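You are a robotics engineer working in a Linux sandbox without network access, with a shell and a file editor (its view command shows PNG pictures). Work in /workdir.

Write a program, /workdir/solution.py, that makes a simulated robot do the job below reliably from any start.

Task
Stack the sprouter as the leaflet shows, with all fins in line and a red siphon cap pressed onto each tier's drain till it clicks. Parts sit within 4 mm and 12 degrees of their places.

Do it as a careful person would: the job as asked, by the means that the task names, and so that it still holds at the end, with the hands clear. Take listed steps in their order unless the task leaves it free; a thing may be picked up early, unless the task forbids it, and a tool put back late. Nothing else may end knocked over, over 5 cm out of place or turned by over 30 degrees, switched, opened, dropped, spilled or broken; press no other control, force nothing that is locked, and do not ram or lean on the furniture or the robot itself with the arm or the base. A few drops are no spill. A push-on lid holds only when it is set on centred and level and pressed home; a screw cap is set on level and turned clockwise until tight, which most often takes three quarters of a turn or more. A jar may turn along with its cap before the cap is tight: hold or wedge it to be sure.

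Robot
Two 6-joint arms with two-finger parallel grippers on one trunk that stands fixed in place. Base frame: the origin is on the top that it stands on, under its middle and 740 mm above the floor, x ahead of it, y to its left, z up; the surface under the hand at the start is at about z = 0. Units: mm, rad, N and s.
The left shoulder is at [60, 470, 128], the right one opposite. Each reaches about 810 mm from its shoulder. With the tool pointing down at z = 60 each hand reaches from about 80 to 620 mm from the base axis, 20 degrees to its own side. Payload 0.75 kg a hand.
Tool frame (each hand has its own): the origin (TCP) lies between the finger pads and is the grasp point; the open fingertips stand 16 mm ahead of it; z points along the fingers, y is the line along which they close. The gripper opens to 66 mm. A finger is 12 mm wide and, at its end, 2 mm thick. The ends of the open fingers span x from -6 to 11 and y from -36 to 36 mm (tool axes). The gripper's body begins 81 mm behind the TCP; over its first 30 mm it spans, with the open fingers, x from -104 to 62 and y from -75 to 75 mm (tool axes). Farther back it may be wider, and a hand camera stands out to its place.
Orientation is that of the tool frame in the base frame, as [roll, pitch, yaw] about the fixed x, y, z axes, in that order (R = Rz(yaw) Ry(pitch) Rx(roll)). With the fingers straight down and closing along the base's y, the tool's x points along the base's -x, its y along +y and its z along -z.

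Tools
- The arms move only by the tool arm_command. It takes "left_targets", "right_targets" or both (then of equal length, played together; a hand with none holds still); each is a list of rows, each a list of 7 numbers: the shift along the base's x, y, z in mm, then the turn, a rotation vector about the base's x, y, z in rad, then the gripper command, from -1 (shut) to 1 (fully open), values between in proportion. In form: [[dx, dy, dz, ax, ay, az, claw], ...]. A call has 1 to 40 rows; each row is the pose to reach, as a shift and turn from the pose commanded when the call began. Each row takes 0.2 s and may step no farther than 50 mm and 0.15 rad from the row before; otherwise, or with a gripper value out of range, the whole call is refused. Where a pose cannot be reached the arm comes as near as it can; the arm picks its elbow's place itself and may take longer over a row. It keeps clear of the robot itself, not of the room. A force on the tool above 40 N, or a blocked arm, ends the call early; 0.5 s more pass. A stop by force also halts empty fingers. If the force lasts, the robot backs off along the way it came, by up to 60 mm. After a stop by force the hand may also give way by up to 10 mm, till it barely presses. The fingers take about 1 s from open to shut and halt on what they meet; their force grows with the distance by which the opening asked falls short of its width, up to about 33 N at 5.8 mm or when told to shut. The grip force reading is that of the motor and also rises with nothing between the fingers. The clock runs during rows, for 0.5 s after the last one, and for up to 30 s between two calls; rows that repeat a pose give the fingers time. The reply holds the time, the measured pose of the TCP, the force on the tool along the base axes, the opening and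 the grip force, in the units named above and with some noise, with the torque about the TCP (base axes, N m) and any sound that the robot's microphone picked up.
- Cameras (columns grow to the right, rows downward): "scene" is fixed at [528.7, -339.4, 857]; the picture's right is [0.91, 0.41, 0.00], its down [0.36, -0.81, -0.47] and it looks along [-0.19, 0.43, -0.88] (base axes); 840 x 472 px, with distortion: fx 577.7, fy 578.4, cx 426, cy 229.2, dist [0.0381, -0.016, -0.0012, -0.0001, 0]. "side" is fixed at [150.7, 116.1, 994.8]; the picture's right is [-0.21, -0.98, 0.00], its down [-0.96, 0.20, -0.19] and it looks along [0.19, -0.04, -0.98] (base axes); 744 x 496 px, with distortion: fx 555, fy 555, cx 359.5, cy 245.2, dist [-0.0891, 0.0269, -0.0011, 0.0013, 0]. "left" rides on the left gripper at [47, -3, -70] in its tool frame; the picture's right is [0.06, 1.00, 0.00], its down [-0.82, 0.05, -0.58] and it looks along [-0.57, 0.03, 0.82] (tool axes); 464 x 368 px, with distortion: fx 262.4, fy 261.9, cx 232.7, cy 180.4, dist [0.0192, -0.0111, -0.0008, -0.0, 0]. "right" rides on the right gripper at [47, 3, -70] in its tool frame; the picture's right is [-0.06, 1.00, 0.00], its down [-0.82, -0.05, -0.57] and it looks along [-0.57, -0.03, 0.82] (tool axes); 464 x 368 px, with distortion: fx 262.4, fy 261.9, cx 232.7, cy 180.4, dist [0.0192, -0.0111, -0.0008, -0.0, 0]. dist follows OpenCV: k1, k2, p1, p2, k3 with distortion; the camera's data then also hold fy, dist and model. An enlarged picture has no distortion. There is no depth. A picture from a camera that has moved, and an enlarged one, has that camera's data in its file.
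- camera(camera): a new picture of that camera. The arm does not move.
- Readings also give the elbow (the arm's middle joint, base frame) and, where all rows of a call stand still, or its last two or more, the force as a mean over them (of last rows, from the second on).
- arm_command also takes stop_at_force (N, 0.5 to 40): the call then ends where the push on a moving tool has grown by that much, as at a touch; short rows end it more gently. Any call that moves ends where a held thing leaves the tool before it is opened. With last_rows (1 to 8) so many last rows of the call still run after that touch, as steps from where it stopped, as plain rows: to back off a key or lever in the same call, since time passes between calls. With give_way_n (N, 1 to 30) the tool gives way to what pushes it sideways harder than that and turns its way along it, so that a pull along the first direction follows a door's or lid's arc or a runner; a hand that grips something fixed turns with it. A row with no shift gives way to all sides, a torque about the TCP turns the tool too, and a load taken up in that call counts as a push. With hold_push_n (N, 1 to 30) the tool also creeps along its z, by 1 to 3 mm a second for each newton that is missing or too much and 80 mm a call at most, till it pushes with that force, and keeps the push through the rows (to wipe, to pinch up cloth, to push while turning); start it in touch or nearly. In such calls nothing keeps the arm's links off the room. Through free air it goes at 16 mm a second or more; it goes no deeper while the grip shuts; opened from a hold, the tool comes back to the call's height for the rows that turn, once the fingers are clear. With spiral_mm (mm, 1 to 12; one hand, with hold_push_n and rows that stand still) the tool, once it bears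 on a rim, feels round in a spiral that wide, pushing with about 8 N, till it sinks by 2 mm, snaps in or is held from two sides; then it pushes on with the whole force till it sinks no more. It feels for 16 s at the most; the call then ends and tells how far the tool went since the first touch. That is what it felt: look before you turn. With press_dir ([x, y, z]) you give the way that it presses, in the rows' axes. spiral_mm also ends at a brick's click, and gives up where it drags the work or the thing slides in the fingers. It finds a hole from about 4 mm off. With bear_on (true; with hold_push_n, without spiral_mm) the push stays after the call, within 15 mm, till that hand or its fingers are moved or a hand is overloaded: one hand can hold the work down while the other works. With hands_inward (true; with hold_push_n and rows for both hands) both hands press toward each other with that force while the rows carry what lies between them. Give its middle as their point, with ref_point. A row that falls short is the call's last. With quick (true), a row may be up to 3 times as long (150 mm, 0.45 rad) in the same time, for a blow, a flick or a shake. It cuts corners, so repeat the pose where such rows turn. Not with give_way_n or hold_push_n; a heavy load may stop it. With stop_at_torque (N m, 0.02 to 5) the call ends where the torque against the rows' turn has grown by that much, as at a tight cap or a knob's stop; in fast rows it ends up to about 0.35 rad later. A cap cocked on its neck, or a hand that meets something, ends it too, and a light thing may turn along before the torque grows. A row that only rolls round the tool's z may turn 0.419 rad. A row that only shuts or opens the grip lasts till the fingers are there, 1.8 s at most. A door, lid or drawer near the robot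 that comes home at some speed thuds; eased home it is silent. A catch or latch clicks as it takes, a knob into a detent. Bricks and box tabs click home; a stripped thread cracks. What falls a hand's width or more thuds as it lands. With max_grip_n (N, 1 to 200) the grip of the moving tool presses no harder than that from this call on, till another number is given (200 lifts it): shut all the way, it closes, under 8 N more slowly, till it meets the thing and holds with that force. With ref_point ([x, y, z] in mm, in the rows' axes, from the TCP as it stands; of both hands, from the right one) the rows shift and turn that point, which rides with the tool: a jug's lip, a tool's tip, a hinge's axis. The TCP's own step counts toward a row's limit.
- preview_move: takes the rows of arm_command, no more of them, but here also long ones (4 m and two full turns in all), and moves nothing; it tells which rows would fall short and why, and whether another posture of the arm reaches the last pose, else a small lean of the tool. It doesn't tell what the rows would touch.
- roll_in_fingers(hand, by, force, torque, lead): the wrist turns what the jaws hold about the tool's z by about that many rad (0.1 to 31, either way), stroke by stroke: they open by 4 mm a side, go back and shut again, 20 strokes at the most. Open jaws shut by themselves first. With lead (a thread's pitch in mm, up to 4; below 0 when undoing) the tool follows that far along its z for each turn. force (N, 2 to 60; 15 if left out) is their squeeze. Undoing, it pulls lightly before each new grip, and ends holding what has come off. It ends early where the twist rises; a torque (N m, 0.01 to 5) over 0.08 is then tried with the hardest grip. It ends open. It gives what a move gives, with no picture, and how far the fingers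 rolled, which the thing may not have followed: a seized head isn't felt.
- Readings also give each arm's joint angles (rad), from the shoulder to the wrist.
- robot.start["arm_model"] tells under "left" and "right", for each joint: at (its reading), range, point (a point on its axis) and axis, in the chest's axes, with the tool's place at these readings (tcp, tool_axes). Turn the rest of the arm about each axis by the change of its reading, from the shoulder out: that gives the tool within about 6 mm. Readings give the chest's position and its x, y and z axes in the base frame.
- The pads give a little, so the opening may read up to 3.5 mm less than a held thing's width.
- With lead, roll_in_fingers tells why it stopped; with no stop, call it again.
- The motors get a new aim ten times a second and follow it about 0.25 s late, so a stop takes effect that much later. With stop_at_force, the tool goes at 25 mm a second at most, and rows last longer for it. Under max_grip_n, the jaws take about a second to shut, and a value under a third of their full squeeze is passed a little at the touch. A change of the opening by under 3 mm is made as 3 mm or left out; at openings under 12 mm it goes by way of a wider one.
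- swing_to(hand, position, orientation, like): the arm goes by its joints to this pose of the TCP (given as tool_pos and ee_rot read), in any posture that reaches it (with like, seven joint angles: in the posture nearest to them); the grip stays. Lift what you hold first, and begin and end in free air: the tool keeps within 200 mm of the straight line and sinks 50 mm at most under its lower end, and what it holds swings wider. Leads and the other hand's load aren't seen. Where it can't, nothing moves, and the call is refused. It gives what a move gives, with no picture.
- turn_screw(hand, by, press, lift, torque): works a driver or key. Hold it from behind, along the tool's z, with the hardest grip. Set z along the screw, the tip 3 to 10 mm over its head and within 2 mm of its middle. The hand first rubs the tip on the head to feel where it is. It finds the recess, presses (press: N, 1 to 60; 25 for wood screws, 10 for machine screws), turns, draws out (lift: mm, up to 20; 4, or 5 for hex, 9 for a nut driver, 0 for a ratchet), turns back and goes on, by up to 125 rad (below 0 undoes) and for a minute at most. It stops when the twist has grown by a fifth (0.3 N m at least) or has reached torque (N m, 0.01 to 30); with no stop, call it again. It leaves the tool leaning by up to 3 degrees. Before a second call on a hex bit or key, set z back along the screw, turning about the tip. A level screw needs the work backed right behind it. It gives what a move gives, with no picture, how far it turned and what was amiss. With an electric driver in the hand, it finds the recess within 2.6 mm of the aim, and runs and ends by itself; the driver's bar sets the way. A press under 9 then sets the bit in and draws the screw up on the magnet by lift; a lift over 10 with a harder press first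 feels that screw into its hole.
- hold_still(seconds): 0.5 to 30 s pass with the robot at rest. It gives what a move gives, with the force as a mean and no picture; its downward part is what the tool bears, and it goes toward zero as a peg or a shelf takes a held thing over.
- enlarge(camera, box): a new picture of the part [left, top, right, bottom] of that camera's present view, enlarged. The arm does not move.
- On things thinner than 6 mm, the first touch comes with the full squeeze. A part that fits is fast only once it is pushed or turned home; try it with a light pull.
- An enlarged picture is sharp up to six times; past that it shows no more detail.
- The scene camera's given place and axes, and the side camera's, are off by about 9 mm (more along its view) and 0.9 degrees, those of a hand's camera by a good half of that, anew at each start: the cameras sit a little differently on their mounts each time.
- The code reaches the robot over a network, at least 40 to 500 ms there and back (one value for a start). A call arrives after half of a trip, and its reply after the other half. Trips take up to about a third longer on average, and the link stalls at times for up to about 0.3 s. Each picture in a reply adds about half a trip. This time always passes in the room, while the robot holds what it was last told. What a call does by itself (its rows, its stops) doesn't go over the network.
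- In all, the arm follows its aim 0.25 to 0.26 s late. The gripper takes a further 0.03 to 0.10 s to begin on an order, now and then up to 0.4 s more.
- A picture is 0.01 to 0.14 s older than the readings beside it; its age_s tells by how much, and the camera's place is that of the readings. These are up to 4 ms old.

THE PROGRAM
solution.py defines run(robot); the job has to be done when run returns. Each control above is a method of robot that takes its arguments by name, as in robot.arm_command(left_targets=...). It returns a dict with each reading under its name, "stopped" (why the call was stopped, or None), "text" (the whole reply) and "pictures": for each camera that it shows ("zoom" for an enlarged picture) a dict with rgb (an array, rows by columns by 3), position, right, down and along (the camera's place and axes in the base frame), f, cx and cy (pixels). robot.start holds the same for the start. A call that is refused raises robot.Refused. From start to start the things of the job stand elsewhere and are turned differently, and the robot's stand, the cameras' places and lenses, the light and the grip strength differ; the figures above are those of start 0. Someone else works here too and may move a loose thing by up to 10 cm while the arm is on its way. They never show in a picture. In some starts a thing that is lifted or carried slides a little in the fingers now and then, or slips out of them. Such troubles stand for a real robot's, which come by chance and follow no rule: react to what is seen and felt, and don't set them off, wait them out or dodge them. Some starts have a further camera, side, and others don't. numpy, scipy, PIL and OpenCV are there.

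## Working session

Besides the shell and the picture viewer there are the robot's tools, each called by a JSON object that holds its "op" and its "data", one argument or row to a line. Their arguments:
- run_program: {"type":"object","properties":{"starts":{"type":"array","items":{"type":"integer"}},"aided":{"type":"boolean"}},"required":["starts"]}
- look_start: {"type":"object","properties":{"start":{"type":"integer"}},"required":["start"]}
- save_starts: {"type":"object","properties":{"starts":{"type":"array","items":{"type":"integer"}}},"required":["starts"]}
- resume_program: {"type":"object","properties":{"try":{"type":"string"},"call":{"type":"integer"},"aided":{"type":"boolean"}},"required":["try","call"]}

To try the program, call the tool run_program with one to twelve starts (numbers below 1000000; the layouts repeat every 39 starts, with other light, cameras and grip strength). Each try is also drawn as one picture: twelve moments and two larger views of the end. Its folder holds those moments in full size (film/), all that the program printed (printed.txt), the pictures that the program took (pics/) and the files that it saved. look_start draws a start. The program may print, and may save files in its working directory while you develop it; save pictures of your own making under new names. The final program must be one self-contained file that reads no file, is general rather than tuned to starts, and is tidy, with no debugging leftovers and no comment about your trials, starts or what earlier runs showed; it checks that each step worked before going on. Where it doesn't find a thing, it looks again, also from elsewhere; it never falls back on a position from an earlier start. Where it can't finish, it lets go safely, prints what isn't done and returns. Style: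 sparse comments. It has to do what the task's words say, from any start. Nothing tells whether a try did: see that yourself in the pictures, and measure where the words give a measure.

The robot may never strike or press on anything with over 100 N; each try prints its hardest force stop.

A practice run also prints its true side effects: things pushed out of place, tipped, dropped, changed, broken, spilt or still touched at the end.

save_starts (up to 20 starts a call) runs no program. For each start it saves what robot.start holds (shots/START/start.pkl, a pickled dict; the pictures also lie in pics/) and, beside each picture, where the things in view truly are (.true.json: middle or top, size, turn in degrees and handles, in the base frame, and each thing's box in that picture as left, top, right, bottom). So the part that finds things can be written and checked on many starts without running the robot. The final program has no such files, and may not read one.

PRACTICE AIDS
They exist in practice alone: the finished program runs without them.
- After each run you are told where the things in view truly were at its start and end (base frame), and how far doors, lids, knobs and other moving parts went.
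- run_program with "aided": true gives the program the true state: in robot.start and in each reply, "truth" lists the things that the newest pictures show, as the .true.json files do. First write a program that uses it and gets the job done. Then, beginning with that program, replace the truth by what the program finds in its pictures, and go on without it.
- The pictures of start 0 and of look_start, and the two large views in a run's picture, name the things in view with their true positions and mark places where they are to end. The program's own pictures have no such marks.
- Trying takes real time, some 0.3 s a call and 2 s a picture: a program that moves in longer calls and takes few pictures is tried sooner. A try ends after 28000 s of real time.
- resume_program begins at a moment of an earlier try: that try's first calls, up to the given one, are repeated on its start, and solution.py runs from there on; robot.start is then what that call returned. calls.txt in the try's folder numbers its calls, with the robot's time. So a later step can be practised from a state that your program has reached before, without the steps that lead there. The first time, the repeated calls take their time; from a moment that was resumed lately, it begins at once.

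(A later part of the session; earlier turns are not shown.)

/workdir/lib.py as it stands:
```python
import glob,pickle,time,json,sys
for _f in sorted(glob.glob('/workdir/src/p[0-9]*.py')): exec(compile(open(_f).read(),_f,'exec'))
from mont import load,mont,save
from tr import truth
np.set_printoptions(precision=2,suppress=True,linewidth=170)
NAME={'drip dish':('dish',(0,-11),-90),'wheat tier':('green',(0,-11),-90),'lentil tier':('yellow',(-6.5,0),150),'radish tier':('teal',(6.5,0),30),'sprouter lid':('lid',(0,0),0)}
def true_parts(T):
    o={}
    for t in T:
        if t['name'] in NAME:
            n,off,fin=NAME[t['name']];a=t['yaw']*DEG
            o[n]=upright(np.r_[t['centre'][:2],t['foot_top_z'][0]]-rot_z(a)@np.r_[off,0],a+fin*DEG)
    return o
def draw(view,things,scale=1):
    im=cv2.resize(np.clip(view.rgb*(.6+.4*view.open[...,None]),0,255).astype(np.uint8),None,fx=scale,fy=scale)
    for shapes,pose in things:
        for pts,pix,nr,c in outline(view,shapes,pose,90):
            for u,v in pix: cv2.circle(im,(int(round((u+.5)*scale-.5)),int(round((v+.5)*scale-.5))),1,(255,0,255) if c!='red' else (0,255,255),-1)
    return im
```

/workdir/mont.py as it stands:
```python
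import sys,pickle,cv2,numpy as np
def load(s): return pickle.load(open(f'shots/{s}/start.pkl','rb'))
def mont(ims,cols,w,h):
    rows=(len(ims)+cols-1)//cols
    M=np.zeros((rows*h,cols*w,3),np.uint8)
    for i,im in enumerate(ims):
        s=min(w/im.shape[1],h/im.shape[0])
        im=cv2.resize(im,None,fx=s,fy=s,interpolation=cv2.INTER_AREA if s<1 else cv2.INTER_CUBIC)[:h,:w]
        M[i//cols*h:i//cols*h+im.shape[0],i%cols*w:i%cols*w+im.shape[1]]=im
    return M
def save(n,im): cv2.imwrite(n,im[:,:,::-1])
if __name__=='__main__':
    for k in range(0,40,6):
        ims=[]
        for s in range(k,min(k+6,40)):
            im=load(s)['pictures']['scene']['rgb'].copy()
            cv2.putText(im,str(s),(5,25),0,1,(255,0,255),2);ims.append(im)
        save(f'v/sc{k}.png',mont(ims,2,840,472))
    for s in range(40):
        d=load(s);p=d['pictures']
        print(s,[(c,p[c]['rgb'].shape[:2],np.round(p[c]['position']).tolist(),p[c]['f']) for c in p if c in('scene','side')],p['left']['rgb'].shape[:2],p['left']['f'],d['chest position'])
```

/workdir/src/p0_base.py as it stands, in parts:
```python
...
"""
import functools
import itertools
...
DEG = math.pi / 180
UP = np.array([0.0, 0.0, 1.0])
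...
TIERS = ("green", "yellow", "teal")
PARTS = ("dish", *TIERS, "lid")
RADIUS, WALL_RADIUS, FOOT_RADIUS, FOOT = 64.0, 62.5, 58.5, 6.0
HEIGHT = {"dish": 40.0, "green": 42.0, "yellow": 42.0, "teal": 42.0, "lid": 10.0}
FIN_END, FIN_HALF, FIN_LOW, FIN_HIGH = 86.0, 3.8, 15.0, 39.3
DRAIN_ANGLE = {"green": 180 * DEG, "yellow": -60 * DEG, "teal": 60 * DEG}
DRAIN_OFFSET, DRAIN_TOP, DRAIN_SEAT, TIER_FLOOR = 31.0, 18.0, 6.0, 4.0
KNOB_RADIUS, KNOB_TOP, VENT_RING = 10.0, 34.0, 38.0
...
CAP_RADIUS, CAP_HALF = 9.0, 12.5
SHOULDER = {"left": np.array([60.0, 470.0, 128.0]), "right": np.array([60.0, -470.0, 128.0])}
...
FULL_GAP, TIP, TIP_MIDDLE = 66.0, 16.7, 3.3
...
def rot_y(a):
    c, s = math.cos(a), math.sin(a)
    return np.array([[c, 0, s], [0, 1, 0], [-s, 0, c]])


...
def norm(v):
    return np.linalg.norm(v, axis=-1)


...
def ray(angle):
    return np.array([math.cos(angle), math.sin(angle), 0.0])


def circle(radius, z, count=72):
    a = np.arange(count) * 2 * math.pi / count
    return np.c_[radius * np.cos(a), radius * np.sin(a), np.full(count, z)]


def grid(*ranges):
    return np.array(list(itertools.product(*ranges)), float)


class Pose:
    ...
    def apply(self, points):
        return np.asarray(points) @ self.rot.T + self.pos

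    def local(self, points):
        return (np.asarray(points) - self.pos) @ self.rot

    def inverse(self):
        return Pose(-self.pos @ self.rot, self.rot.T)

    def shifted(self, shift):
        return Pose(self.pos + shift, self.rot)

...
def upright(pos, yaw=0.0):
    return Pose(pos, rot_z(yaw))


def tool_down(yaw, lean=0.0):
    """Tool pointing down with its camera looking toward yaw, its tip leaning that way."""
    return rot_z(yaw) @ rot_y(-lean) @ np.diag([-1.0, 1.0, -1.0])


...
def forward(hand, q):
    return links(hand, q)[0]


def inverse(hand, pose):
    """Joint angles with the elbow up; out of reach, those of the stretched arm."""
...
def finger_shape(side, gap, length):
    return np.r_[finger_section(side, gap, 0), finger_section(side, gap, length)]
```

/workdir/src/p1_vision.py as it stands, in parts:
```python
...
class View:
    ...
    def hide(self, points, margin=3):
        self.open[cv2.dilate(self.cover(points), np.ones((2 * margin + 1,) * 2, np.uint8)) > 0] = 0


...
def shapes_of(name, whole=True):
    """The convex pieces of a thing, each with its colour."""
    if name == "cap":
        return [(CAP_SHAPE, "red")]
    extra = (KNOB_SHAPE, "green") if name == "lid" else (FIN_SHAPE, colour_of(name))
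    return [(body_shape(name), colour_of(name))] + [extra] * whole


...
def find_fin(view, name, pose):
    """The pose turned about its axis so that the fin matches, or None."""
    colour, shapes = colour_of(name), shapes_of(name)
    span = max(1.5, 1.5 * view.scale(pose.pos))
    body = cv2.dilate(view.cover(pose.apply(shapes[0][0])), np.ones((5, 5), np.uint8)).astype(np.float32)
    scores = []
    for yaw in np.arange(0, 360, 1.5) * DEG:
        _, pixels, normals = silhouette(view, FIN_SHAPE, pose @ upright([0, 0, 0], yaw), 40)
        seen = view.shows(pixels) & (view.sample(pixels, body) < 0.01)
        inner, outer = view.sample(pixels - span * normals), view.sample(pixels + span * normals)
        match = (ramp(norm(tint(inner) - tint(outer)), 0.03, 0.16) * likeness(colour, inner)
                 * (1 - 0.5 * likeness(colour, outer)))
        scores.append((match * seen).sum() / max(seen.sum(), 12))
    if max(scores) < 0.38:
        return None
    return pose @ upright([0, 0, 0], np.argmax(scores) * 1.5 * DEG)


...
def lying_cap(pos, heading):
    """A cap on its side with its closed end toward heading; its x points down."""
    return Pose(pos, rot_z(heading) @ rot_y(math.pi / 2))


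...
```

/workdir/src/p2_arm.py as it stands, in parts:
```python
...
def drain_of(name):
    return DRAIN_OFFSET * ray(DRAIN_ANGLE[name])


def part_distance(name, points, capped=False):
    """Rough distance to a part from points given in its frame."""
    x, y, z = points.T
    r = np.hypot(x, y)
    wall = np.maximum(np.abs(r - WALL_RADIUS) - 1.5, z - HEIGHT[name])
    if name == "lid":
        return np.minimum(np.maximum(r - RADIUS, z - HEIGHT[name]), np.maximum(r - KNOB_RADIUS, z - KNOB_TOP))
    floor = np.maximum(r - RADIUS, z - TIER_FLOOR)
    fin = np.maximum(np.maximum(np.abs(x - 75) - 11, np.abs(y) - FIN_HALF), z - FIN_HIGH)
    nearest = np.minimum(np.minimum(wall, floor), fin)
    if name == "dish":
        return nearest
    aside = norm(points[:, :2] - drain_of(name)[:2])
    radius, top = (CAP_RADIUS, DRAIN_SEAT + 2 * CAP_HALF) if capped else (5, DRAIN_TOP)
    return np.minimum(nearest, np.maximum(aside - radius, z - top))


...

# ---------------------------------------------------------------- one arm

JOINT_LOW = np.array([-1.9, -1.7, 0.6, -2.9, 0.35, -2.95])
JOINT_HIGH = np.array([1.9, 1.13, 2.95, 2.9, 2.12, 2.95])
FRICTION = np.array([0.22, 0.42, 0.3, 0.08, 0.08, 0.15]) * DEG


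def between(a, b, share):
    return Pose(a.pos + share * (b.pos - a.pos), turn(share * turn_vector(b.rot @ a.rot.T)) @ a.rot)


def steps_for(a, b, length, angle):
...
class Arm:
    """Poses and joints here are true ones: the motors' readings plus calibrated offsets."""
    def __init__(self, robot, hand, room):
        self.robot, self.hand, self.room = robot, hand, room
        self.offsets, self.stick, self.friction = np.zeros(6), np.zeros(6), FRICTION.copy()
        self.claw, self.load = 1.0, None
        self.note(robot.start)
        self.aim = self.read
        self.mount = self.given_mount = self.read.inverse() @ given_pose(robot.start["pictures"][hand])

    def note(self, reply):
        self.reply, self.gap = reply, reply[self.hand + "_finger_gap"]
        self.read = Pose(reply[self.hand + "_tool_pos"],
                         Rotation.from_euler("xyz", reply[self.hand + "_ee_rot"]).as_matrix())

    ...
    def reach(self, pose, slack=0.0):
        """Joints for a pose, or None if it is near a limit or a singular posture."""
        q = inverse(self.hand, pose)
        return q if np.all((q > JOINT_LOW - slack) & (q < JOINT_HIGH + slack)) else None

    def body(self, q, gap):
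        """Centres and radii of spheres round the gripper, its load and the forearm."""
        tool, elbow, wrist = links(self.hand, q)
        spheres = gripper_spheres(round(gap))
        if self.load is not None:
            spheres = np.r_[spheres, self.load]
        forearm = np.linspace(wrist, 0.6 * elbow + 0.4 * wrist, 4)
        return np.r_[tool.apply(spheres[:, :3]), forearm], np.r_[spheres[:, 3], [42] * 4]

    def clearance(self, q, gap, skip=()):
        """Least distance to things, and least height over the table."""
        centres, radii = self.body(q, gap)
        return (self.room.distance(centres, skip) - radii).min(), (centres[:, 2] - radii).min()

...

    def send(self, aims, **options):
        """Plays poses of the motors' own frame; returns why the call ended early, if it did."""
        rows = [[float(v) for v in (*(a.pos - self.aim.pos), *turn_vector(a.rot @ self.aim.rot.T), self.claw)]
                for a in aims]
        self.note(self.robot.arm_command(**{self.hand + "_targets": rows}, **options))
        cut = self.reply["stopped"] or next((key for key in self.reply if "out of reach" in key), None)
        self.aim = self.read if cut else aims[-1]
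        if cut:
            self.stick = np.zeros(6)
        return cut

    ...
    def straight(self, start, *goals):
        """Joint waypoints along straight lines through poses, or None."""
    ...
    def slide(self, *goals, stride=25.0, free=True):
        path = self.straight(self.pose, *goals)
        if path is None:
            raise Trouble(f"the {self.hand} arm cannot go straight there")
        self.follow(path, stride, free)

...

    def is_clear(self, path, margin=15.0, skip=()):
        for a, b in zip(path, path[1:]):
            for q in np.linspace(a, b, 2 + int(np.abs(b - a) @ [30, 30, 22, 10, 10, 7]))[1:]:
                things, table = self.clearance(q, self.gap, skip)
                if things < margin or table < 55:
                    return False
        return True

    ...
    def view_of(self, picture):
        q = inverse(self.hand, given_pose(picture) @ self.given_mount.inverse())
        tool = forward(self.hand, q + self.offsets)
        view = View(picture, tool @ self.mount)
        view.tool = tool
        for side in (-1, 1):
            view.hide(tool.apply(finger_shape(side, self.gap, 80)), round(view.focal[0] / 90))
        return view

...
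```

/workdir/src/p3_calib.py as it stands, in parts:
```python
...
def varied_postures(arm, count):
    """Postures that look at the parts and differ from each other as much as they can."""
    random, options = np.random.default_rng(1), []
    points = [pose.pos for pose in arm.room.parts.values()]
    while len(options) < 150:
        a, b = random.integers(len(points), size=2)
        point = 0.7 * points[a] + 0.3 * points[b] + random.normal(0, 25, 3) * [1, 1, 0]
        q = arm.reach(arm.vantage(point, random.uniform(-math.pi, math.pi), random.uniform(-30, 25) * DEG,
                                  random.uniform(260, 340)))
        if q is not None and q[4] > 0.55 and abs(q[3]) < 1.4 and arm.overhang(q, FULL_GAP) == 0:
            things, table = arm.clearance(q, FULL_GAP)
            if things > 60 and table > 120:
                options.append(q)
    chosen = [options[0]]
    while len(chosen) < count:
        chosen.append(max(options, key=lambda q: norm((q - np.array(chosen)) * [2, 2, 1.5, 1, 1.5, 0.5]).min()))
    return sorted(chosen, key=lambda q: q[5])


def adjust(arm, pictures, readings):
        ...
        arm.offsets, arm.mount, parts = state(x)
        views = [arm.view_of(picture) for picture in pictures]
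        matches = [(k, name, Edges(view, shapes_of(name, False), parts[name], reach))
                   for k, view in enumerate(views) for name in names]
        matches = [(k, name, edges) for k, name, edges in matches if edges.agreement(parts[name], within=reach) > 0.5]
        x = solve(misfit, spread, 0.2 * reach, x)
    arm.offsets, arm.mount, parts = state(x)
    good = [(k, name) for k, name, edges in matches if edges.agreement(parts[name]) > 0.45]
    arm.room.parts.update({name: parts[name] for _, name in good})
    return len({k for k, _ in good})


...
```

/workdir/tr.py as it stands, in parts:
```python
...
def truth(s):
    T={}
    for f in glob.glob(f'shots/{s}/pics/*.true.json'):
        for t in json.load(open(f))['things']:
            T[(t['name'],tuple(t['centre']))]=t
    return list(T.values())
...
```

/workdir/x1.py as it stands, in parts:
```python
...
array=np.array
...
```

```bash
cd /workdir
python3 - <<'E'
s=open('src/p2_arm.py').read()
a=s.index('def part_distance');b=s.index('# ---------------------------------------------------------------- one arm')
s=s[:a]+'''def thing_distance(name, points):
    """Rough distance to a thing from points given in its frame."""
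    x, y, z = points.T
    r = np.hypot(x, y)
    if name not in PARTS:
        return np.maximum(r - CAP_RADIUS, np.abs(z) - CAP_HALF)
    if name == "lid":
        return np.minimum(np.maximum(r - RADIUS, z - HEIGHT[name]), np.maximum(r - KNOB_RADIUS, z - KNOB_TOP))
    pieces = [np.maximum(np.abs(r - WALL_RADIUS) - 1.5, z - HEIGHT[name]), np.maximum(r - RADIUS, z - TIER_FLOOR),
              np.maximum(np.maximum(np.abs(x - 75) - 11, np.abs(y) - FIN_HALF), z - FIN_HIGH)]
    if name in TIERS:
        pieces.append(np.maximum(norm(points[:, :2] - drain_of(name)[:2]) - 5, z - DRAIN_TOP))
    return np.min(pieces, 0)


def load_spheres(name):
    if name not in PARTS:
        return np.array([[0, 0, z, 11.0] for z in (-4, 4)])
    centres = np.r_[circle(56, 8, 24), circle(28, 8, 8), [[0, 0, 8]]]
    if name != "lid":
        centres = np.r_[centres, circle(56, 30, 24), [[78, 0, 22], [78, 0, 33]]]
    return np.c_[centres, np.full(len(centres), 8.0)]


class Room:
    """Where the parts and caps are, and the patch of table that they show to be free."""

    def __init__(self, things=(), fence=None):
        self.things, self.fence = dict(things), fence

    def changed(self, name, pose=None):
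        """A copy with one thing put elsewhere or taken away."""
        things = {**self.things, name: pose}
        return Room({key: p for key, p in things.items() if p is not None}, self.fence)

    def fence_in(self):
        rims = np.vstack([self.things[name].apply(circle(RADIUS + 12, 0, 16)) for name in PARTS if name in self.things])
        self.fence = ConvexHull(rims[:, :2]).equations

    def outside(self, points):
        """How far points lie beyond the parts' patch of table."""
        return (points[..., :2] @ self.fence[:, :2].T + self.fence[:, 2]).max(-1)

    def distance(self, points):
        nearest = norm(points[:, :2]) - 45
        for base in SHOULDER.values():
            nearest = np.minimum(nearest, np.maximum(norm(points[:, :2] - base[:2]) - 105, points[:, 2] - 170))
        for name, pose in self.things.items():
            nearest = np.minimum(nearest, thing_distance(name, pose.local(points)))
        return nearest

    def free_spots(self, radius, pitch):
        """Places on the table with this much room round them."""
        spots = grid(np.arange(100, 640, pitch), np.arange(-300, 560, pitch), [0])
        spots = spots[self.outside(spots) < -0.6 * radius]
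        return spots[np.minimum(self.distance(spots + 3 * UP), self.distance(spots + 25 * UP)) > radius]


'''+s[b:]
a=s.index('    def clearance');b=s.index('    def send')
s=s[:a]+'''    def clearance(self, q, gap, room=None):
        """Least distance to things, and least height over the table."""
        centres, radii = self.body(q, gap)
        return ((room or self.room).distance(centres) - radii).min(), (centres[:, 2] - radii).min()

    def overhang(self, q, gap):
        """How far the hand stands out toward whatever may lie or rise beyond the parts."""
        centres, radii = self.body(q, gap)
        beyond, low = self.room.outside(centres) + radii, centres[:, 2] - radii
        ahead = (centres[:, 0] > 400) & (low > 25) & (low < 290)
        return max(np.max((beyond - 0.3 * centres[:, 2])[ahead], initial=0.0),
                   np.max(4 * np.minimum(beyond - 0.5 * radii, 62 - low)[radii > 12], initial=0.0))

    def stance(self, pose, gap, room):
        """How awkward it is to open the fingers at a pose and rise from it; None if it can't be done."""
        q = self.reach(pose)
        if q is None or self.reach(pose.shifted(45 * UP)) is None:
            return None
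        things, table = self.clearance(q, gap, room)
        if things < 2.5 or table < 1.4:
            return None
        cramped = np.maximum(0.25 - np.minimum(q - JOINT_LOW, JOINT_HIGH - q), 0).sum()
        return 0.3 * max(6 - things, 0) + 3 * cramped + 0.1 * self.overhang(q, gap)

'''+s[b:]
s=s.replace("def is_clear(self, path, margin=15.0, skip=()):","def is_clear(self, path, margin, room=None):").replace("self.clearance(q, self.gap, skip)\n                if things < margin or table < 55:","self.clearance(q, self.gap, room)\n                if things < margin or table < 30:")
s=s.replace("        self.claw, self.load = 1.0, None\n","        self.claw, self.load, self.heard = 1.0, None, \"\"\n")
s=s.replace("""        self.reply, self.gap = reply, reply[self.hand + "_finger_gap"]
""","""        self.reply, self.gap = reply, reply[self.hand + "_finger_gap"]
        self.heard += str(reply.get("heard", ""))
""")
s=s.replace("self.offsets, self.stick, self.friction = np.zeros(6), np.zeros(6), FRICTION.copy()","self.offsets, self.stick = np.zeros(6), np.zeros(6)").replace("self.friction","FRICTION")
s=s.replace('''    def is_clear''','''    def lower(self, goal, first, last):
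        """Feels its way down over a pose; the height at which it met something, or None."""
        for height in np.arange(first, last - 0.1, -3.0):
            self.slide(goal.shifted(height * UP), free=False)
            reached = self.pose.pos[2] - goal.pos[2]
            if reached - height > 2.4:
                return reached
        return None

    def press(self, point, limit):
        """Pushes a point of the tool straight down until something snaps, the hold slides or the limit is met."""
        q, base, self.heard = self.joints, inverse(self.hand, self.aim), ""
        top = forward(self.hand, q).apply(point)[2]
        lever = np.array([top - forward(self.hand, q + 1e-4 * e).apply(point)[2] for e in np.eye(6)]) / 1e-4
        for force in np.arange(4, limit + 1, 3):
            if self.send([forward(self.hand, base + force * lever / STIFFNESS)] * 3):
                return
            if "snap" in self.heard or top - self.pose.apply(point)[2] > 4.5:
                break
        self.send([forward(self.hand, base)] * 2)

    def is_clear''')
s=s.replace("* DEG\n\n\ndef between","* DEG\nSTIFFNESS = np.array([60, 300, 270, 15, 45, 10]) * 1e3  # N mm / rad\n\n\ndef between")
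s=s.replace("""            view.hide(tool.apply(finger_shape(side, self.gap, 80)), round(view.focal[0] / 90))
""","""            for shape in (finger_shape(side, self.gap, 80),
                          grid((-20, 26), side * (self.gap / 2 + np.array([14, 60])), (-60, -43))):
                view.hide(tool.apply(shape), round(view.focal[0] / 130))
""")
open('src/p2_arm.py','w').write(s)
s=open('src/p3_calib.py').read()
s=s.replace("points = [pose.pos for pose in arm.room.parts.values()]","points = [arm.room.things[name].pos for name in PARTS if name in arm.room.things]")
s=s.replace("""    arm.room.parts.update({name: parts[name] for _, name in good})
    return len({k for k, _ in good})
""","""    return [arm.view_of(pictures[k]) for k in sorted({k for k, _ in good})], {name: parts[name] for _, name in good}
""")
open('src/p3_calib.py','w').write(s)
s=open('src/p1_vision.py').read()
s=s.replace('"""The pose turned about its axis so that the fin matches, or None."""','"""The pose turned about its axis so that the fin matches best, and how well."""')
s=s.replace("""    if max(scores) < 0.38:
        return None
    return pose @ upright([0, 0, 0], np.argmax(scores) * 1.5 * DEG)""","""    return pose @ upright([0, 0, 0], np.argmax(scores) * 1.5 * DEG), max(scores)""")
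s=s.replace('if name == "cap":\n        return [(CAP','if name not in PARTS:\n        return [(CAP')
open('src/p1_vision.py','w').write(s)
s=open('src/p0_base.py').read()
s=s.replace("31.0, 18.0, 6.0, 4.0","31.0, 18.0, 7.5, 4.0")
open('src/p0_base.py','w').write(s)
E
cat > src/p4_plan.py <<'E'


# ---------------------------------------------------------------- choosing holds and ways

Grasp = collections.namedtuple("Grasp", "tool gap width cost")
Move = collections.namedtuple("Move", "cost arm start grasp goal")
YAWS = np.arange(0, 360, 15) * DEG


def pinch(point, rot, depth=0.0):
    """The tool pose that has a point between the fingers, this far behind their tips."""
    return Pose(point, rot) @ Pose([-TIP_MIDDLE, 0, depth - TIP])


def part_grasps(name):
    grasps = []
    for yaw, lean in itertools.product(YAWS, np.array([0, 15, -15, 28, -28, 40, -40]) * DEG):
        if name == "lid":
            grasps.append(Grasp(pinch(20 * UP, tool_down(yaw, lean), 4), 36, 20, 3 * lean ** 2))
        else:
            grasps += [Grasp(pinch(WALL_RADIUS * ray(yaw) + 26 * UP, tool_down(yaw + side, lean), 10), 20, 3,
                             5 * lean ** 2) for side in (-90 * DEG, 90 * DEG)]
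    return grasps


def side_grasp(slant, flip, tip, cost=0.0, roll=0.0, gap=32):
    """A hold across a cap; slant is the tool's angle from the closed end toward the cap's top side."""
    z, y = np.array([math.sin(slant), 0, -math.cos(slant)]), np.array([0.0, flip, 0.0])
    return Grasp(upright([0, 0, 0], roll) @ pinch(tip, np.c_[np.cross(y, z), y, z]), gap, 18, cost)


FLIPS = (1, -1)
FITTING_GRASPS = [side_grasp(a * DEG, flip, [0.1 * a, 0, -3], a / 10) for a in (0, 12, 24, 34) for flip in FLIPS]
RAISING_GRASPS = [side_grasp(45 * DEG, flip, [3, 0, -3]) for flip in FLIPS]
TOPPLING_GRASPS = [side_grasp(135 * DEG, flip, [3, 0, 3]) for flip in FLIPS]
FETCHING_GRASPS = (
    [side_grasp((90 + a) * DEG, flip, [3.5 if a or roll else 5, 0, 0], abs(a) / 20 + abs(roll) / 10 + (32 - gap) / 5,
                roll * DEG, gap)
     for a in (0, 20, -20, 35, -35) for roll, gap in ((0, 32), (0, 25), (14, 25), (-14, 25)) for flip in FLIPS]
    + [Grasp(Pose(rot=rot_y(-math.pi / 2)) @ pinch(-3.5 * UP, tool_down(flip * math.pi / 2, a * DEG)), 33, 25,
             3 + abs(a) / 20) for a in (0, 20, -20, 35, -35) for flip in FLIPS])


def spun(pose, angles=YAWS):
    return [pose @ upright([0, 0, 0], angle) for angle in angles]


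def carry_poses(start, goal):
    """Level poses of a part from over its place to over its goal, low for as long as possible."""
    low = max(start.pos[2] + 25, 62)
    high = max(goal.pos[2] + 32, low)
    length = norm((goal.pos - start.pos)[:2]) + 1e-6
    stops = [(0, low), (max(1 - 215 / length, 0), low), (max(1 - 160 / length, 0), high), (1, high)]
    poses = [between(start, goal, share) for share, _ in stops]
    return [pose.shifted((z - pose.pos[2]) * UP) for pose, (_, z) in zip(poses, stops)]


def picks(arms, starts, grasps, room):
    found = []
    for arm, start, grasp in itertools.product(arms, starts, grasps):
        cost = arm.stance(start @ grasp.tool, grasp.gap, room)
        if cost is not None:
            found.append(Move(cost + grasp.cost + arm.reluctance, arm, start, grasp, None))
    return sorted(found, key=lambda move: move.cost)


def moves(name, options, goals, room):
    """The picks that can be put down at one of the (pose, cost) goals, easiest first."""
    found = []
    for goal, extra in goals:
        after, costs = room.changed(name, goal), {}
        for move in options:
            key = (move.arm.hand, id(move.grasp))
            if key not in costs:
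                costs[key] = move.arm.stance(goal @ move.grasp.tool, move.grasp.gap, after)
            if costs[key] is not None:
                way = inverse(move.arm.hand, goal @ move.grasp.tool) - inverse(move.arm.hand, move.start @ move.grasp.tool)
                found.append(move._replace(cost=move.cost + costs[key] + extra + 0.2 * norm(way), goal=goal))
    return sorted(found, key=lambda move: move.cost)


def can_carry(name, move, room):
    arm, tool = move.arm, move.grasp.tool
    poses = [pose @ tool for pose in carry_poses(move.start, move.goal)]
    path = arm.straight(move.start @ tool, *poses, move.goal @ tool)
    if path is None:
        return False
    arm.hold(name, tool.inverse())
    clear = arm.is_clear([arm.reach(poses[0], 0.07)] + arm.straight(*poses), 8, room.changed(name))
    arm.load = None
    return clear


def plan_part(arms, name, goals, room, detour=True):
    """A move of a part onto one of its goals or, failing that, to a better place on the table."""
    options = picks(arms, [room.things[name]], part_grasps(name), room)
    direct = moves(name, options, [(goal, 0) for goal in goals], room)
    best = next((move for move in direct[:60] if can_carry(name, move, room)), None)
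    if not detour or best and best.cost < 7:
        return best
    spots = room.changed(name).free_spots(RADIUS + 8, 30)
    places = [(upright(spot, yaw), norm(spot - goals[0].pos * [1, 1, 0]) / 100) for spot in spots for yaw in YAWS[::2]
              if room.changed(name).distance(upright(spot, yaw).apply([[FIN_END, 0, 25]]))[0] > 15]
    tried = []
    for move in moves(name, options[:60:4], places, room):
        if len(tried) < 12 and not any(move.goal is goal for goal in tried) and can_carry(name, move, room):
            tried.append(move.goal)
            then = plan_part(arms, name, goals, room.changed(name, move.goal), False)
            if then and (best is None or move.cost + then.cost < best.cost):
                return move
    return best


def plan_fitting(arms, name, seat, room):
    options = picks(arms, spun(room.things[name], YAWS[::2]), FITTING_GRASPS, room)
    return next(iter(moves(name, options, [(goal, 0) for goal in spun(seat)], room)), None)


def plan_cap(arms, name, seat, room):
    """The next move of a cap: onto its seat if it stands, upright if it lies, else to where it can be raised."""
    pose = room.things[name]
    spots = room.changed(name).free_spots(26, 25)
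    fitter = min(arms, key=lambda arm: norm(SHOULDER[arm.hand] - seat.pos))
    roomy = np.maximum(45 - room.changed(name).distance(spots + 9 * UP), 0) / 15
    far = np.maximum(norm((spots - SHOULDER[fitter.hand])[:, :2]) - 520, 0) / 30
    stands = [(upright(spot + CAP_HALF * UP, yaw), cost) for spot, cost in zip(spots, roomy + far) if cost < 3.5
              for yaw in YAWS[::2]]
    if pose.tilt < 0.4:
        fitting = plan_fitting(arms, name, seat, room)
        if fitting:
            return fitting
        options = picks(arms, spun(pose, YAWS[::2]), FITTING_GRASPS, room)
        return next(iter(moves(name, options[:3], stands, room)), None)
    if pose.tilt > math.pi - 0.4:
        options, raising = picks(arms, spun(pose), TOPPLING_GRASPS, room), None
    else:
        raising = next(iter(moves(name, picks(arms, [pose], RAISING_GRASPS, room), stands, room)), None)
        if raising and raising.cost < 6:
            return raising
        options = picks(arms, [pose], FETCHING_GRASPS, room)
    beds = []
    for (spot, cost), yaw in itertools.product(zip(spots, roomy), YAWS[::2]):
        bed = lying_cap(spot + CAP_RADIUS * UP, yaw)
        beds += [(bed, cost + then.cost) for then in picks(arms, [bed], RAISING_GRASPS, room.changed(name, bed))[:1]]
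    laying = next(iter(moves(name, options[:4], sorted(beds, key=lambda bed: bed[1])[:150], room)), None)
    return raising if raising and (laying is None or raising.cost < laying.cost + 3) else laying
E
sed -i 's/^import functools/import collections\nimport functools/' src/p0_base.py
python3 - <<'E'
s=open('/workdir/src/p2_arm.py').read()
s=s.replace('''    def body(self''','''    def hold(self, name, held):
        spheres = load_spheres(name)
        self.load = np.c_[held.apply(spheres[:, :3]), spheres[:, 3]]

    def body(self''').replace('self.claw, self.load, self.heard = 1.0, None, ""','self.claw, self.load, self.heard, self.reluctance = 1.0, None, "", 0.0')
open('/workdir/src/p2_arm.py','w').write(s)
E
cat > t3.py <<'E'
from lib import *
class Rb: pass
def leaflet_dist(c,r):
    x,y,z=c.T;face=((96.5*(1-z/265))-np.abs(x-669))*-.94
    return (np.maximum(np.maximum(face,np.abs(y-100)-210),z-265)-r).min()
def one(s,rng=None):
    T=truth(s);rb=Rb();rb.start=load(s);room=Room(true_parts(T));room.fence_in();rng=np.random.default_rng(s)
    pan=[t for t in T if 'foil pan' in t['name']];pany=pan[0]['centre'][1]+122.5 if pan else -252
    for i,t in enumerate(t for t in T if t['name']=='siphon cap'): room.things[f'cap{i}']=lying_cap(t['centre'],rng.uniform(0,6.3)) if t['tilt']>45 else upright(t['centre'])
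    arms=[Arm(rb,h,room) for h in SHOULDER];out=[];t0=time.time();worst=[999,999]
    def do(name,m):
        for a in arms:a.reluctance=1.*(a is not m.arm)
        for p in(m.start,m.goal):
            c,r=m.arm.body(m.arm.reach(p@m.grasp.tool),m.grasp.gap);worst[0]=min(worst[0],leaflet_dist(c,r))
            worst[1]=min(worst[1],(np.maximum(np.maximum(c[:,1]-pany,np.abs(c[:,0]-382)-172),c[:,2]-45)-r).min())
        out.append(f"{name[0]}{m.arm.hand[0].upper()}{round(180-(m.start@m.grasp.tool).tilt/DEG)}:{m.cost:.0f}");room.things[name]=m.goal
    below='dish'
    for name in (*TIERS,'lid'):
        goal=room.things[below].shifted((HEIGHT[below]-FOOT)*UP);goals=spun(goal,YAWS[::3]) if name=='lid' else [goal]
        for k in range(3):
            m=plan_part(arms,name,goals,room)
            if m is None:out.append('FAIL '+name);room.things[name]=goal;break
            do(name,m)
            if m.goal.pos[2]>20:break
        below=name
        if name=='lid':break
        seat=goal@Pose(drain_of(name)+(DRAIN_SEAT+CAP_HALF)*UP)
        cap=min((n for n in room.things if n not in PARTS and room.things[n].pos[2]<20),key=lambda n:-room.things[n].pos[1])
        for k in range(4):
            m=plan_cap(arms,cap,seat,room)
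            if m is None:out.append('FAIL cap');room.things[cap]=seat;break
            do(cap,m)
            if m.goal.pos[2]>20:break
        out.append('|')
    return f"{s} {' '.join(out)} leaf {worst[0]:.0f} pan {worst[1]:.0f} {time.time()-t0:.0f}s"
if __name__=='__main__':
    import multiprocessing as mp
    with mp.Pool(2) as p:
        for o in p.imap(one,eval(sys.argv[1])):print(o,flush=True)
E
export OMP_NUM_THREADS=1 OPENBLAS_NUM_THREADS=1; time python3 t3.py 'range(12)'
```

```text
0 gR0:0 cL0:1 cR45:2 cL0:1 | yL0:0 cL45:1 cL0:0 | tL0:1 cR35:17 cL45:1 cL0:1 | lL28:2 leaf 36 pan 6 5s
1 gL0:0 cL35:12 cL45:1 cL0:0 | yL0:0 cR0:14 cR45:0 cL0:1 | tL0:1 cR0:1 cR45:1 cL0:1 | lL15:3 lL15:1 leaf 35 pan 47 16s
2 gL0:0 cL20:12 cL45:0 cL0:0 | yL0:0 cL45:4 cL0:0 | tL0:0 cL45:4 cL0:0 | lL15:1 leaf 17 pan 36 6s
3 gL0:0 cL20:7 cL45:1 cL0:0 | yL0:0 cR0:10 cL45:1 cL0:0 | tL0:0 cR20:18 cL45:1 cL0:0 | lL15:1 leaf 4 pan 12 6s
4 gL0:0 cL0:0 cL45:0 cL0:0 | yL0:0 cR20:8 cR45:0 cL12:2 | tL0:1 cR20:13 cR45:0 cL12:3 | lL15:1 leaf 35 pan 75 8s
5 gL0:0 cL45:4 cL0:0 | yL0:0 cR20:2 cR45:1 cL0:1 | tL0:0 cR14:16 cR45:0 cL0:1 | lL15:1 leaf 34 pan 72 8s
6 gL0:0 cL0:10 cL45:1 cL0:1 | yL0:0 cR0:9 cR45:0 cL0:1 | tL0:0 cR0:12 cR45:0 cL0:1 | lL15:2 leaf 13 pan 26 8s
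7 gL0:0 cL45:4 cL0:0 | yL0:0 cR20:4 cR45:1 cL0:1 | tL0:1 cR20:4 cR45:0 cL0:1 | lL15:2 leaf 61 pan 59 9s
8 gL0:0 cL20:11 cL45:0 cL0:0 | yL0:0 cR14:11 cR45:0 cL0:1 | tL0:1 cR20:15 cR45:0 cL0:1 | lL28:2 leaf 7 pan 40 11s
9 gL0:0 cL45:3 cL0:0 | yL0:0 cR20:7 cL45:1 cL0:0 | tL0:1 cR20:6 cR45:0 cL12:2 | lL28:2 leaf 41 pan 31 7s
10 gL0:0 cL20:7 cL45:0 cL0:0 | yL0:0 cR20:3 cL45:1 cL0:0 | tL0:0 cR20:9 cR45:0 cL0:1 | lL28:2 leaf 27 pan 31 8s
11 gL0:0 cL20:3 cL45:1 cL0:0 | yL0:0 cL35:11 cL45:0 cL0:0 | tL0:0 cL24:3 | lL15:1 leaf 40 pan 37 5s
real	0m49.734s
user	1m37.985s
sys	0m0.129s
```

```bash
cd /workdir; python3 - <<'E'
s=open('src/p2_arm.py').read()
s=s.replace('''    def __init__(self, things=(), fence=None):
        self.things, self.fence = dict(things), fence
''','''    def __init__(self, things=(), fence=None, back=0.0):
        self.things, self.fence, self.back = dict(things), fence, back
''').replace("if p is not None}, self.fence)","if p is not None}, self.fence, self.back)")
s=s.replace("        self.fence = ConvexHull(rims[:, :2]).equations\n","        self.fence, self.back = ConvexHull(rims[:, :2]).equations, rims[:, 0].max() - 12\n")
a=s.index('        beyond, low = ');b=s.index('    def stance')
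s=s[:a]+'''        low = centres[:, 2] - radii
        behind = centres[:, 0] + radii - self.room.back - 0.25 * centres[:, 2]
        beside = np.minimum(self.room.outside(centres) + 0.5 * radii, 62 - low)
        return max(np.max(behind[(low > 30) & (low < 290)], initial=0.0), np.max(2 * beside[radii > 12], initial=0.0))

'''+s[b:]
s=s.replace("0.1 * self.overhang(q, gap)","0.2 * self.overhang(q, gap)")
open('src/p2_arm.py','w').write(s)
E
export OMP_NUM_THREADS=1 OPENBLAS_NUM_THREADS=1; time python3 t3.py 'range(39)'
```

```text
0 gR0:0 cL0:1 cR45:2 cL0:1 | yL0:0 cL45:1 cL0:0 | tL0:1 FAIL cap | lL28:2 leaf 40 pan 6 4s
1 gL0:0 cL0:0 cL45:0 cL0:0 | yL0:0 cR0:1 cR45:0 cL0:1 | tL0:1 cR0:1 cR45:1 cL0:1 | lL15:3 lL15:1 leaf 35 pan 45 16s
2 gL0:0 cL20:1 cL45:0 cL0:0 | yL0:0 cL45:1 cL0:0 | tL0:0 cL45:0 cL12:2 | lL15:1 leaf 32 pan 36 6s
3 gL0:0 cL0:0 cL45:1 cL0:0 | yL0:0 cR0:1 cL45:1 cL0:0 | tL0:0 cR20:11 cL45:1 cL0:0 | lL15:1 leaf 4 pan 12 5s
4 gL0:0 cL0:0 cL45:0 cL0:0 | yL0:0 cR0:1 cR45:0 cL12:2 | tL0:1 cR20:3 cR45:0 cL12:3 | lL15:1 leaf 35 pan 78 8s
5 gL0:0 cL45:1 cL0:0 | yL0:0 cR20:2 cR45:1 cL0:1 | tL0:0 cR14:6 cR45:0 cL0:1 | lL15:1 leaf 34 pan 72 7s
6 gL0:0 cL0:0 cL45:1 cL0:0 | yL0:0 cR0:1 cR45:0 cL0:1 | tL0:0 cR14:5 cR45:0 cL12:3 | lL15:2 leaf 27 pan 21 8s
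7 gL0:0 cL45:1 cL0:0 | yL0:0 cR0:1 cR45:0 cL0:1 | tL0:1 cR0:1 cR45:0 cL0:1 | lL15:2 leaf 61 pan 47 9s
8 gL0:0 cL0:0 cL45:0 cL0:0 | yL0:0 cR14:9 cR45:0 cL0:1 | tL0:1 cR35:14 cR45:0 cL0:1 | lL28:2 leaf 13 pan 26 10s
9 gL0:0 cL45:0 cL0:0 | yL0:0 cR0:1 cL45:1 cL0:0 | tL0:1 cR0:2 cR45:0 cL12:2 | lL28:2 leaf 41 pan 19 7s
10 gL0:0 cL0:0 cL45:0 cL0:0 | yL0:0 cR0:1 cL45:1 cL0:0 | tL0:0 cR20:3 cR45:0 cL0:1 | lL28:2 leaf 27 pan 31 9s
11 gL0:0 cL0:0 cL45:1 cL0:0 | yL0:0 cR20:4 cR45:0 cL0:1 | tL0:0 cL24:3 | lL15:1 leaf 58 pan 15 6s
12 gL0:0 cL0:0 cL45:0 cL0:0 | yL0:0 cR0:1 cL45:2 cL0:0 | tL0:0 cR20:14 cR45:0 cL0:1 | lL28:2 leaf 15 pan 5 9s
13 gL0:1 cL45:1 cL0:0 | yL0:0 cL35:2 cL45:0 cL12:2 | tL0:0 cR14:7 cR45:0 cL0:1 | lL15:1 leaf 20 pan 13 7s
14 gL0:0 cL45:3 cL0:0 | yL0:0 cR0:1 cL45:1 cL0:0 | tL0:0 cR14:16 cR45:0 cL0:1 | lL15:2 leaf -1 pan 32 7s
15 gR0:0 cL0:1 cR45:2 cL0:1 | yL0:0 cR20:7 cR45:1 cR12:1 | tL0:1 cR45:19 cL12:2 | lL28:2 leaf 31 pan -24 8s
16 gL0:1 cL0:0 cL45:1 cL0:0 | yL0:0 cR45:1 cL0:1 | tL0:1 cR20:11 cR45:0 cL0:1 | lL15:2 leaf 9 pan 11 6s
17 gR0:0 cL0:1 cR45:2 cL0:1 | yL0:0 cR0:1 cL45:1 cL0:0 | tL0:0 cR20:9 cL45:1 cL0:0 | lR15:2 leaf 65 pan 6 7s
18 gL0:0 cL20:8 cL45:0 cL0:0 | yL0:0 cL45:1 cL0:0 | tL0:0 cR35:15 cR45:0 cL0:1 | lL15:1 leaf -16 pan 83 10s
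19 gL0:0 cL0:0 cL45:1 cL0:0 | yL0:0 cR0:1 cL45:1 cL0:0 | tL0:0 cR45:3 cL0:1 | lL15:1 leaf 55 pan 13 6s
20 gL0:0 cL0:0 cL45:0 cL0:0 | yL0:0 cR0:1 cL45:1 cL0:0 | tL0:0 cR45:11 cL0:1 | lL28:2 leaf 2 pan 13 9s
21 gR0:0 cL0:1 cR45:2 cL0:1 | yL0:0 cR0:1 cR45:0 cR12:2 | tL0:2 cR20:3 cR45:0 cL12:3 | lR15:2 leaf 60 pan -6 9s
22 gL0:0 cL20:5 cL45:0 cL0:0 | yL0:0 cL45:1 cL0:0 | tL0:0 cR45:8 cL0:2 | lL15:1 leaf 17 pan 27 6s
23 gL0:0 cL0:0 cL45:0 cL0:0 | yL0:0 cL0:0 cL45:0 cL0:0 | tL0:0 cL0:0 cL45:1 cL12:1 | lL15:1 leaf 56 pan 100 9s
24 gL0:0 cL0:0 cL45:1 cL0:0 | yL0:0 cR0:1 cL45:1 cL0:0 | tL0:0 cR45:1 cL12:2 | lL28:2 leaf 61 pan 33 6s
25 gL0:0 cL0:1 cL45:2 cL0:0 | yL0:0 cR0:2 cR45:1 cL0:2 | tL0:0 cR20:8 cR45:0 cL12:3 | lL28:2 leaf 35 pan 20 7s
26 gR0:0 cL0:1 cR45:1 cL0:1 | yL0:0 cR45:1 cL0:1 | tL0:1 cR0:5 cR45:0 cL0:1 | lL15:1 leaf 41 pan 11 8s
27 gL0:0 cL0:0 cL45:0 cL0:0 | yL0:0 cR0:1 cR45:0 cL0:1 | tL0:0 cR14:15 cR45:0 cL0:1 | lL15:2 leaf -3 pan 39 13s
28 gL0:0 cL0:0 cL45:0 cL0:0 | yL0:0 cR14:7 cR45:0 cL12:2 | tL0:0 cR35:12 cR45:0 cL0:1 | lL28:2 leaf 7 pan 64 10s
29 gL0:1 cL0:0 cL45:1 cL0:0 | yL0:0 cR0:1 cL45:1 cL0:0 | tL0:0 cR0:1 cR45:0 cL0:1 | lL28:2 leaf 40 pan 11 9s
30 gL0:1 cL0:0 cL45:0 cL0:0 | yL0:0 cL0:0 cL45:0 cL0:0 | tL0:0 cR14:7 cR45:0 cL0:1 | lL15:1 leaf 27 pan 28 10s
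31 gL0:0 cL0:0 cL45:1 cL0:0 | yL0:0 cR0:1 cR45:0 cL0:1 | tL0:1 cR20:3 cR45:0 cL0:1 | lL15:2 leaf 35 pan 27 9s
32 gR0:0 cL0:1 cR45:2 cL0:1 | yL0:1 cR0:1 cR45:0 cL0:1 | tL0:0 cR20:2 cR45:0 cL0:1 | lL15:1 leaf 52 pan 0 8s
33 gL0:0 cL0:0 cL45:0 cL0:0 | yL0:0 cR0:2 cR45:0 cL0:1 | tL0:0 cR20:2 cR45:0 cL0:1 | lL15:1 leaf 42 pan 42 10s
34 gL0:1 cL0:1 cL45:0 cL0:0 | yL0:0 cR0:1 cR45:0 cL0:1 | tL0:0 cR20:2 cR45:0 cL0:1 | lL15:2 leaf 36 pan 25 10s
35 gL0:1 cL0:0 cL45:0 cL0:0 | yL0:0 cL45:1 cL0:0 | tL0:0 cR20:2 cR45:0 cL0:1 | lL15:2 leaf 33 pan 25 8s
36 gL0:0 cL0:1 cL45:1 cL0:0 | yL0:0 cL45:1 cL0:0 | tL0:0 cR45:1 cL0:2 | lL15:1 leaf 63 pan 38 4s
37 gR0:1 cL0:1 cR45:1 cL0:1 | yL0:0 cR0:1 cR45:0 cL0:1 | tL0:1 cR0:1 cR45:0 cL0:1 | lL15:1 leaf 88 pan 20 10s
38 gL0:0 cL45:0 cL0:0 | yL0:0 cR0:1 cR45:0 cL0:1 | tL0:0 cR0:1 cR45:0 cL12:3 | lL28:2 leaf 42 pan 9 7s
real	2m38.808s
user	5m15.121s
sys	0m0.148s
```

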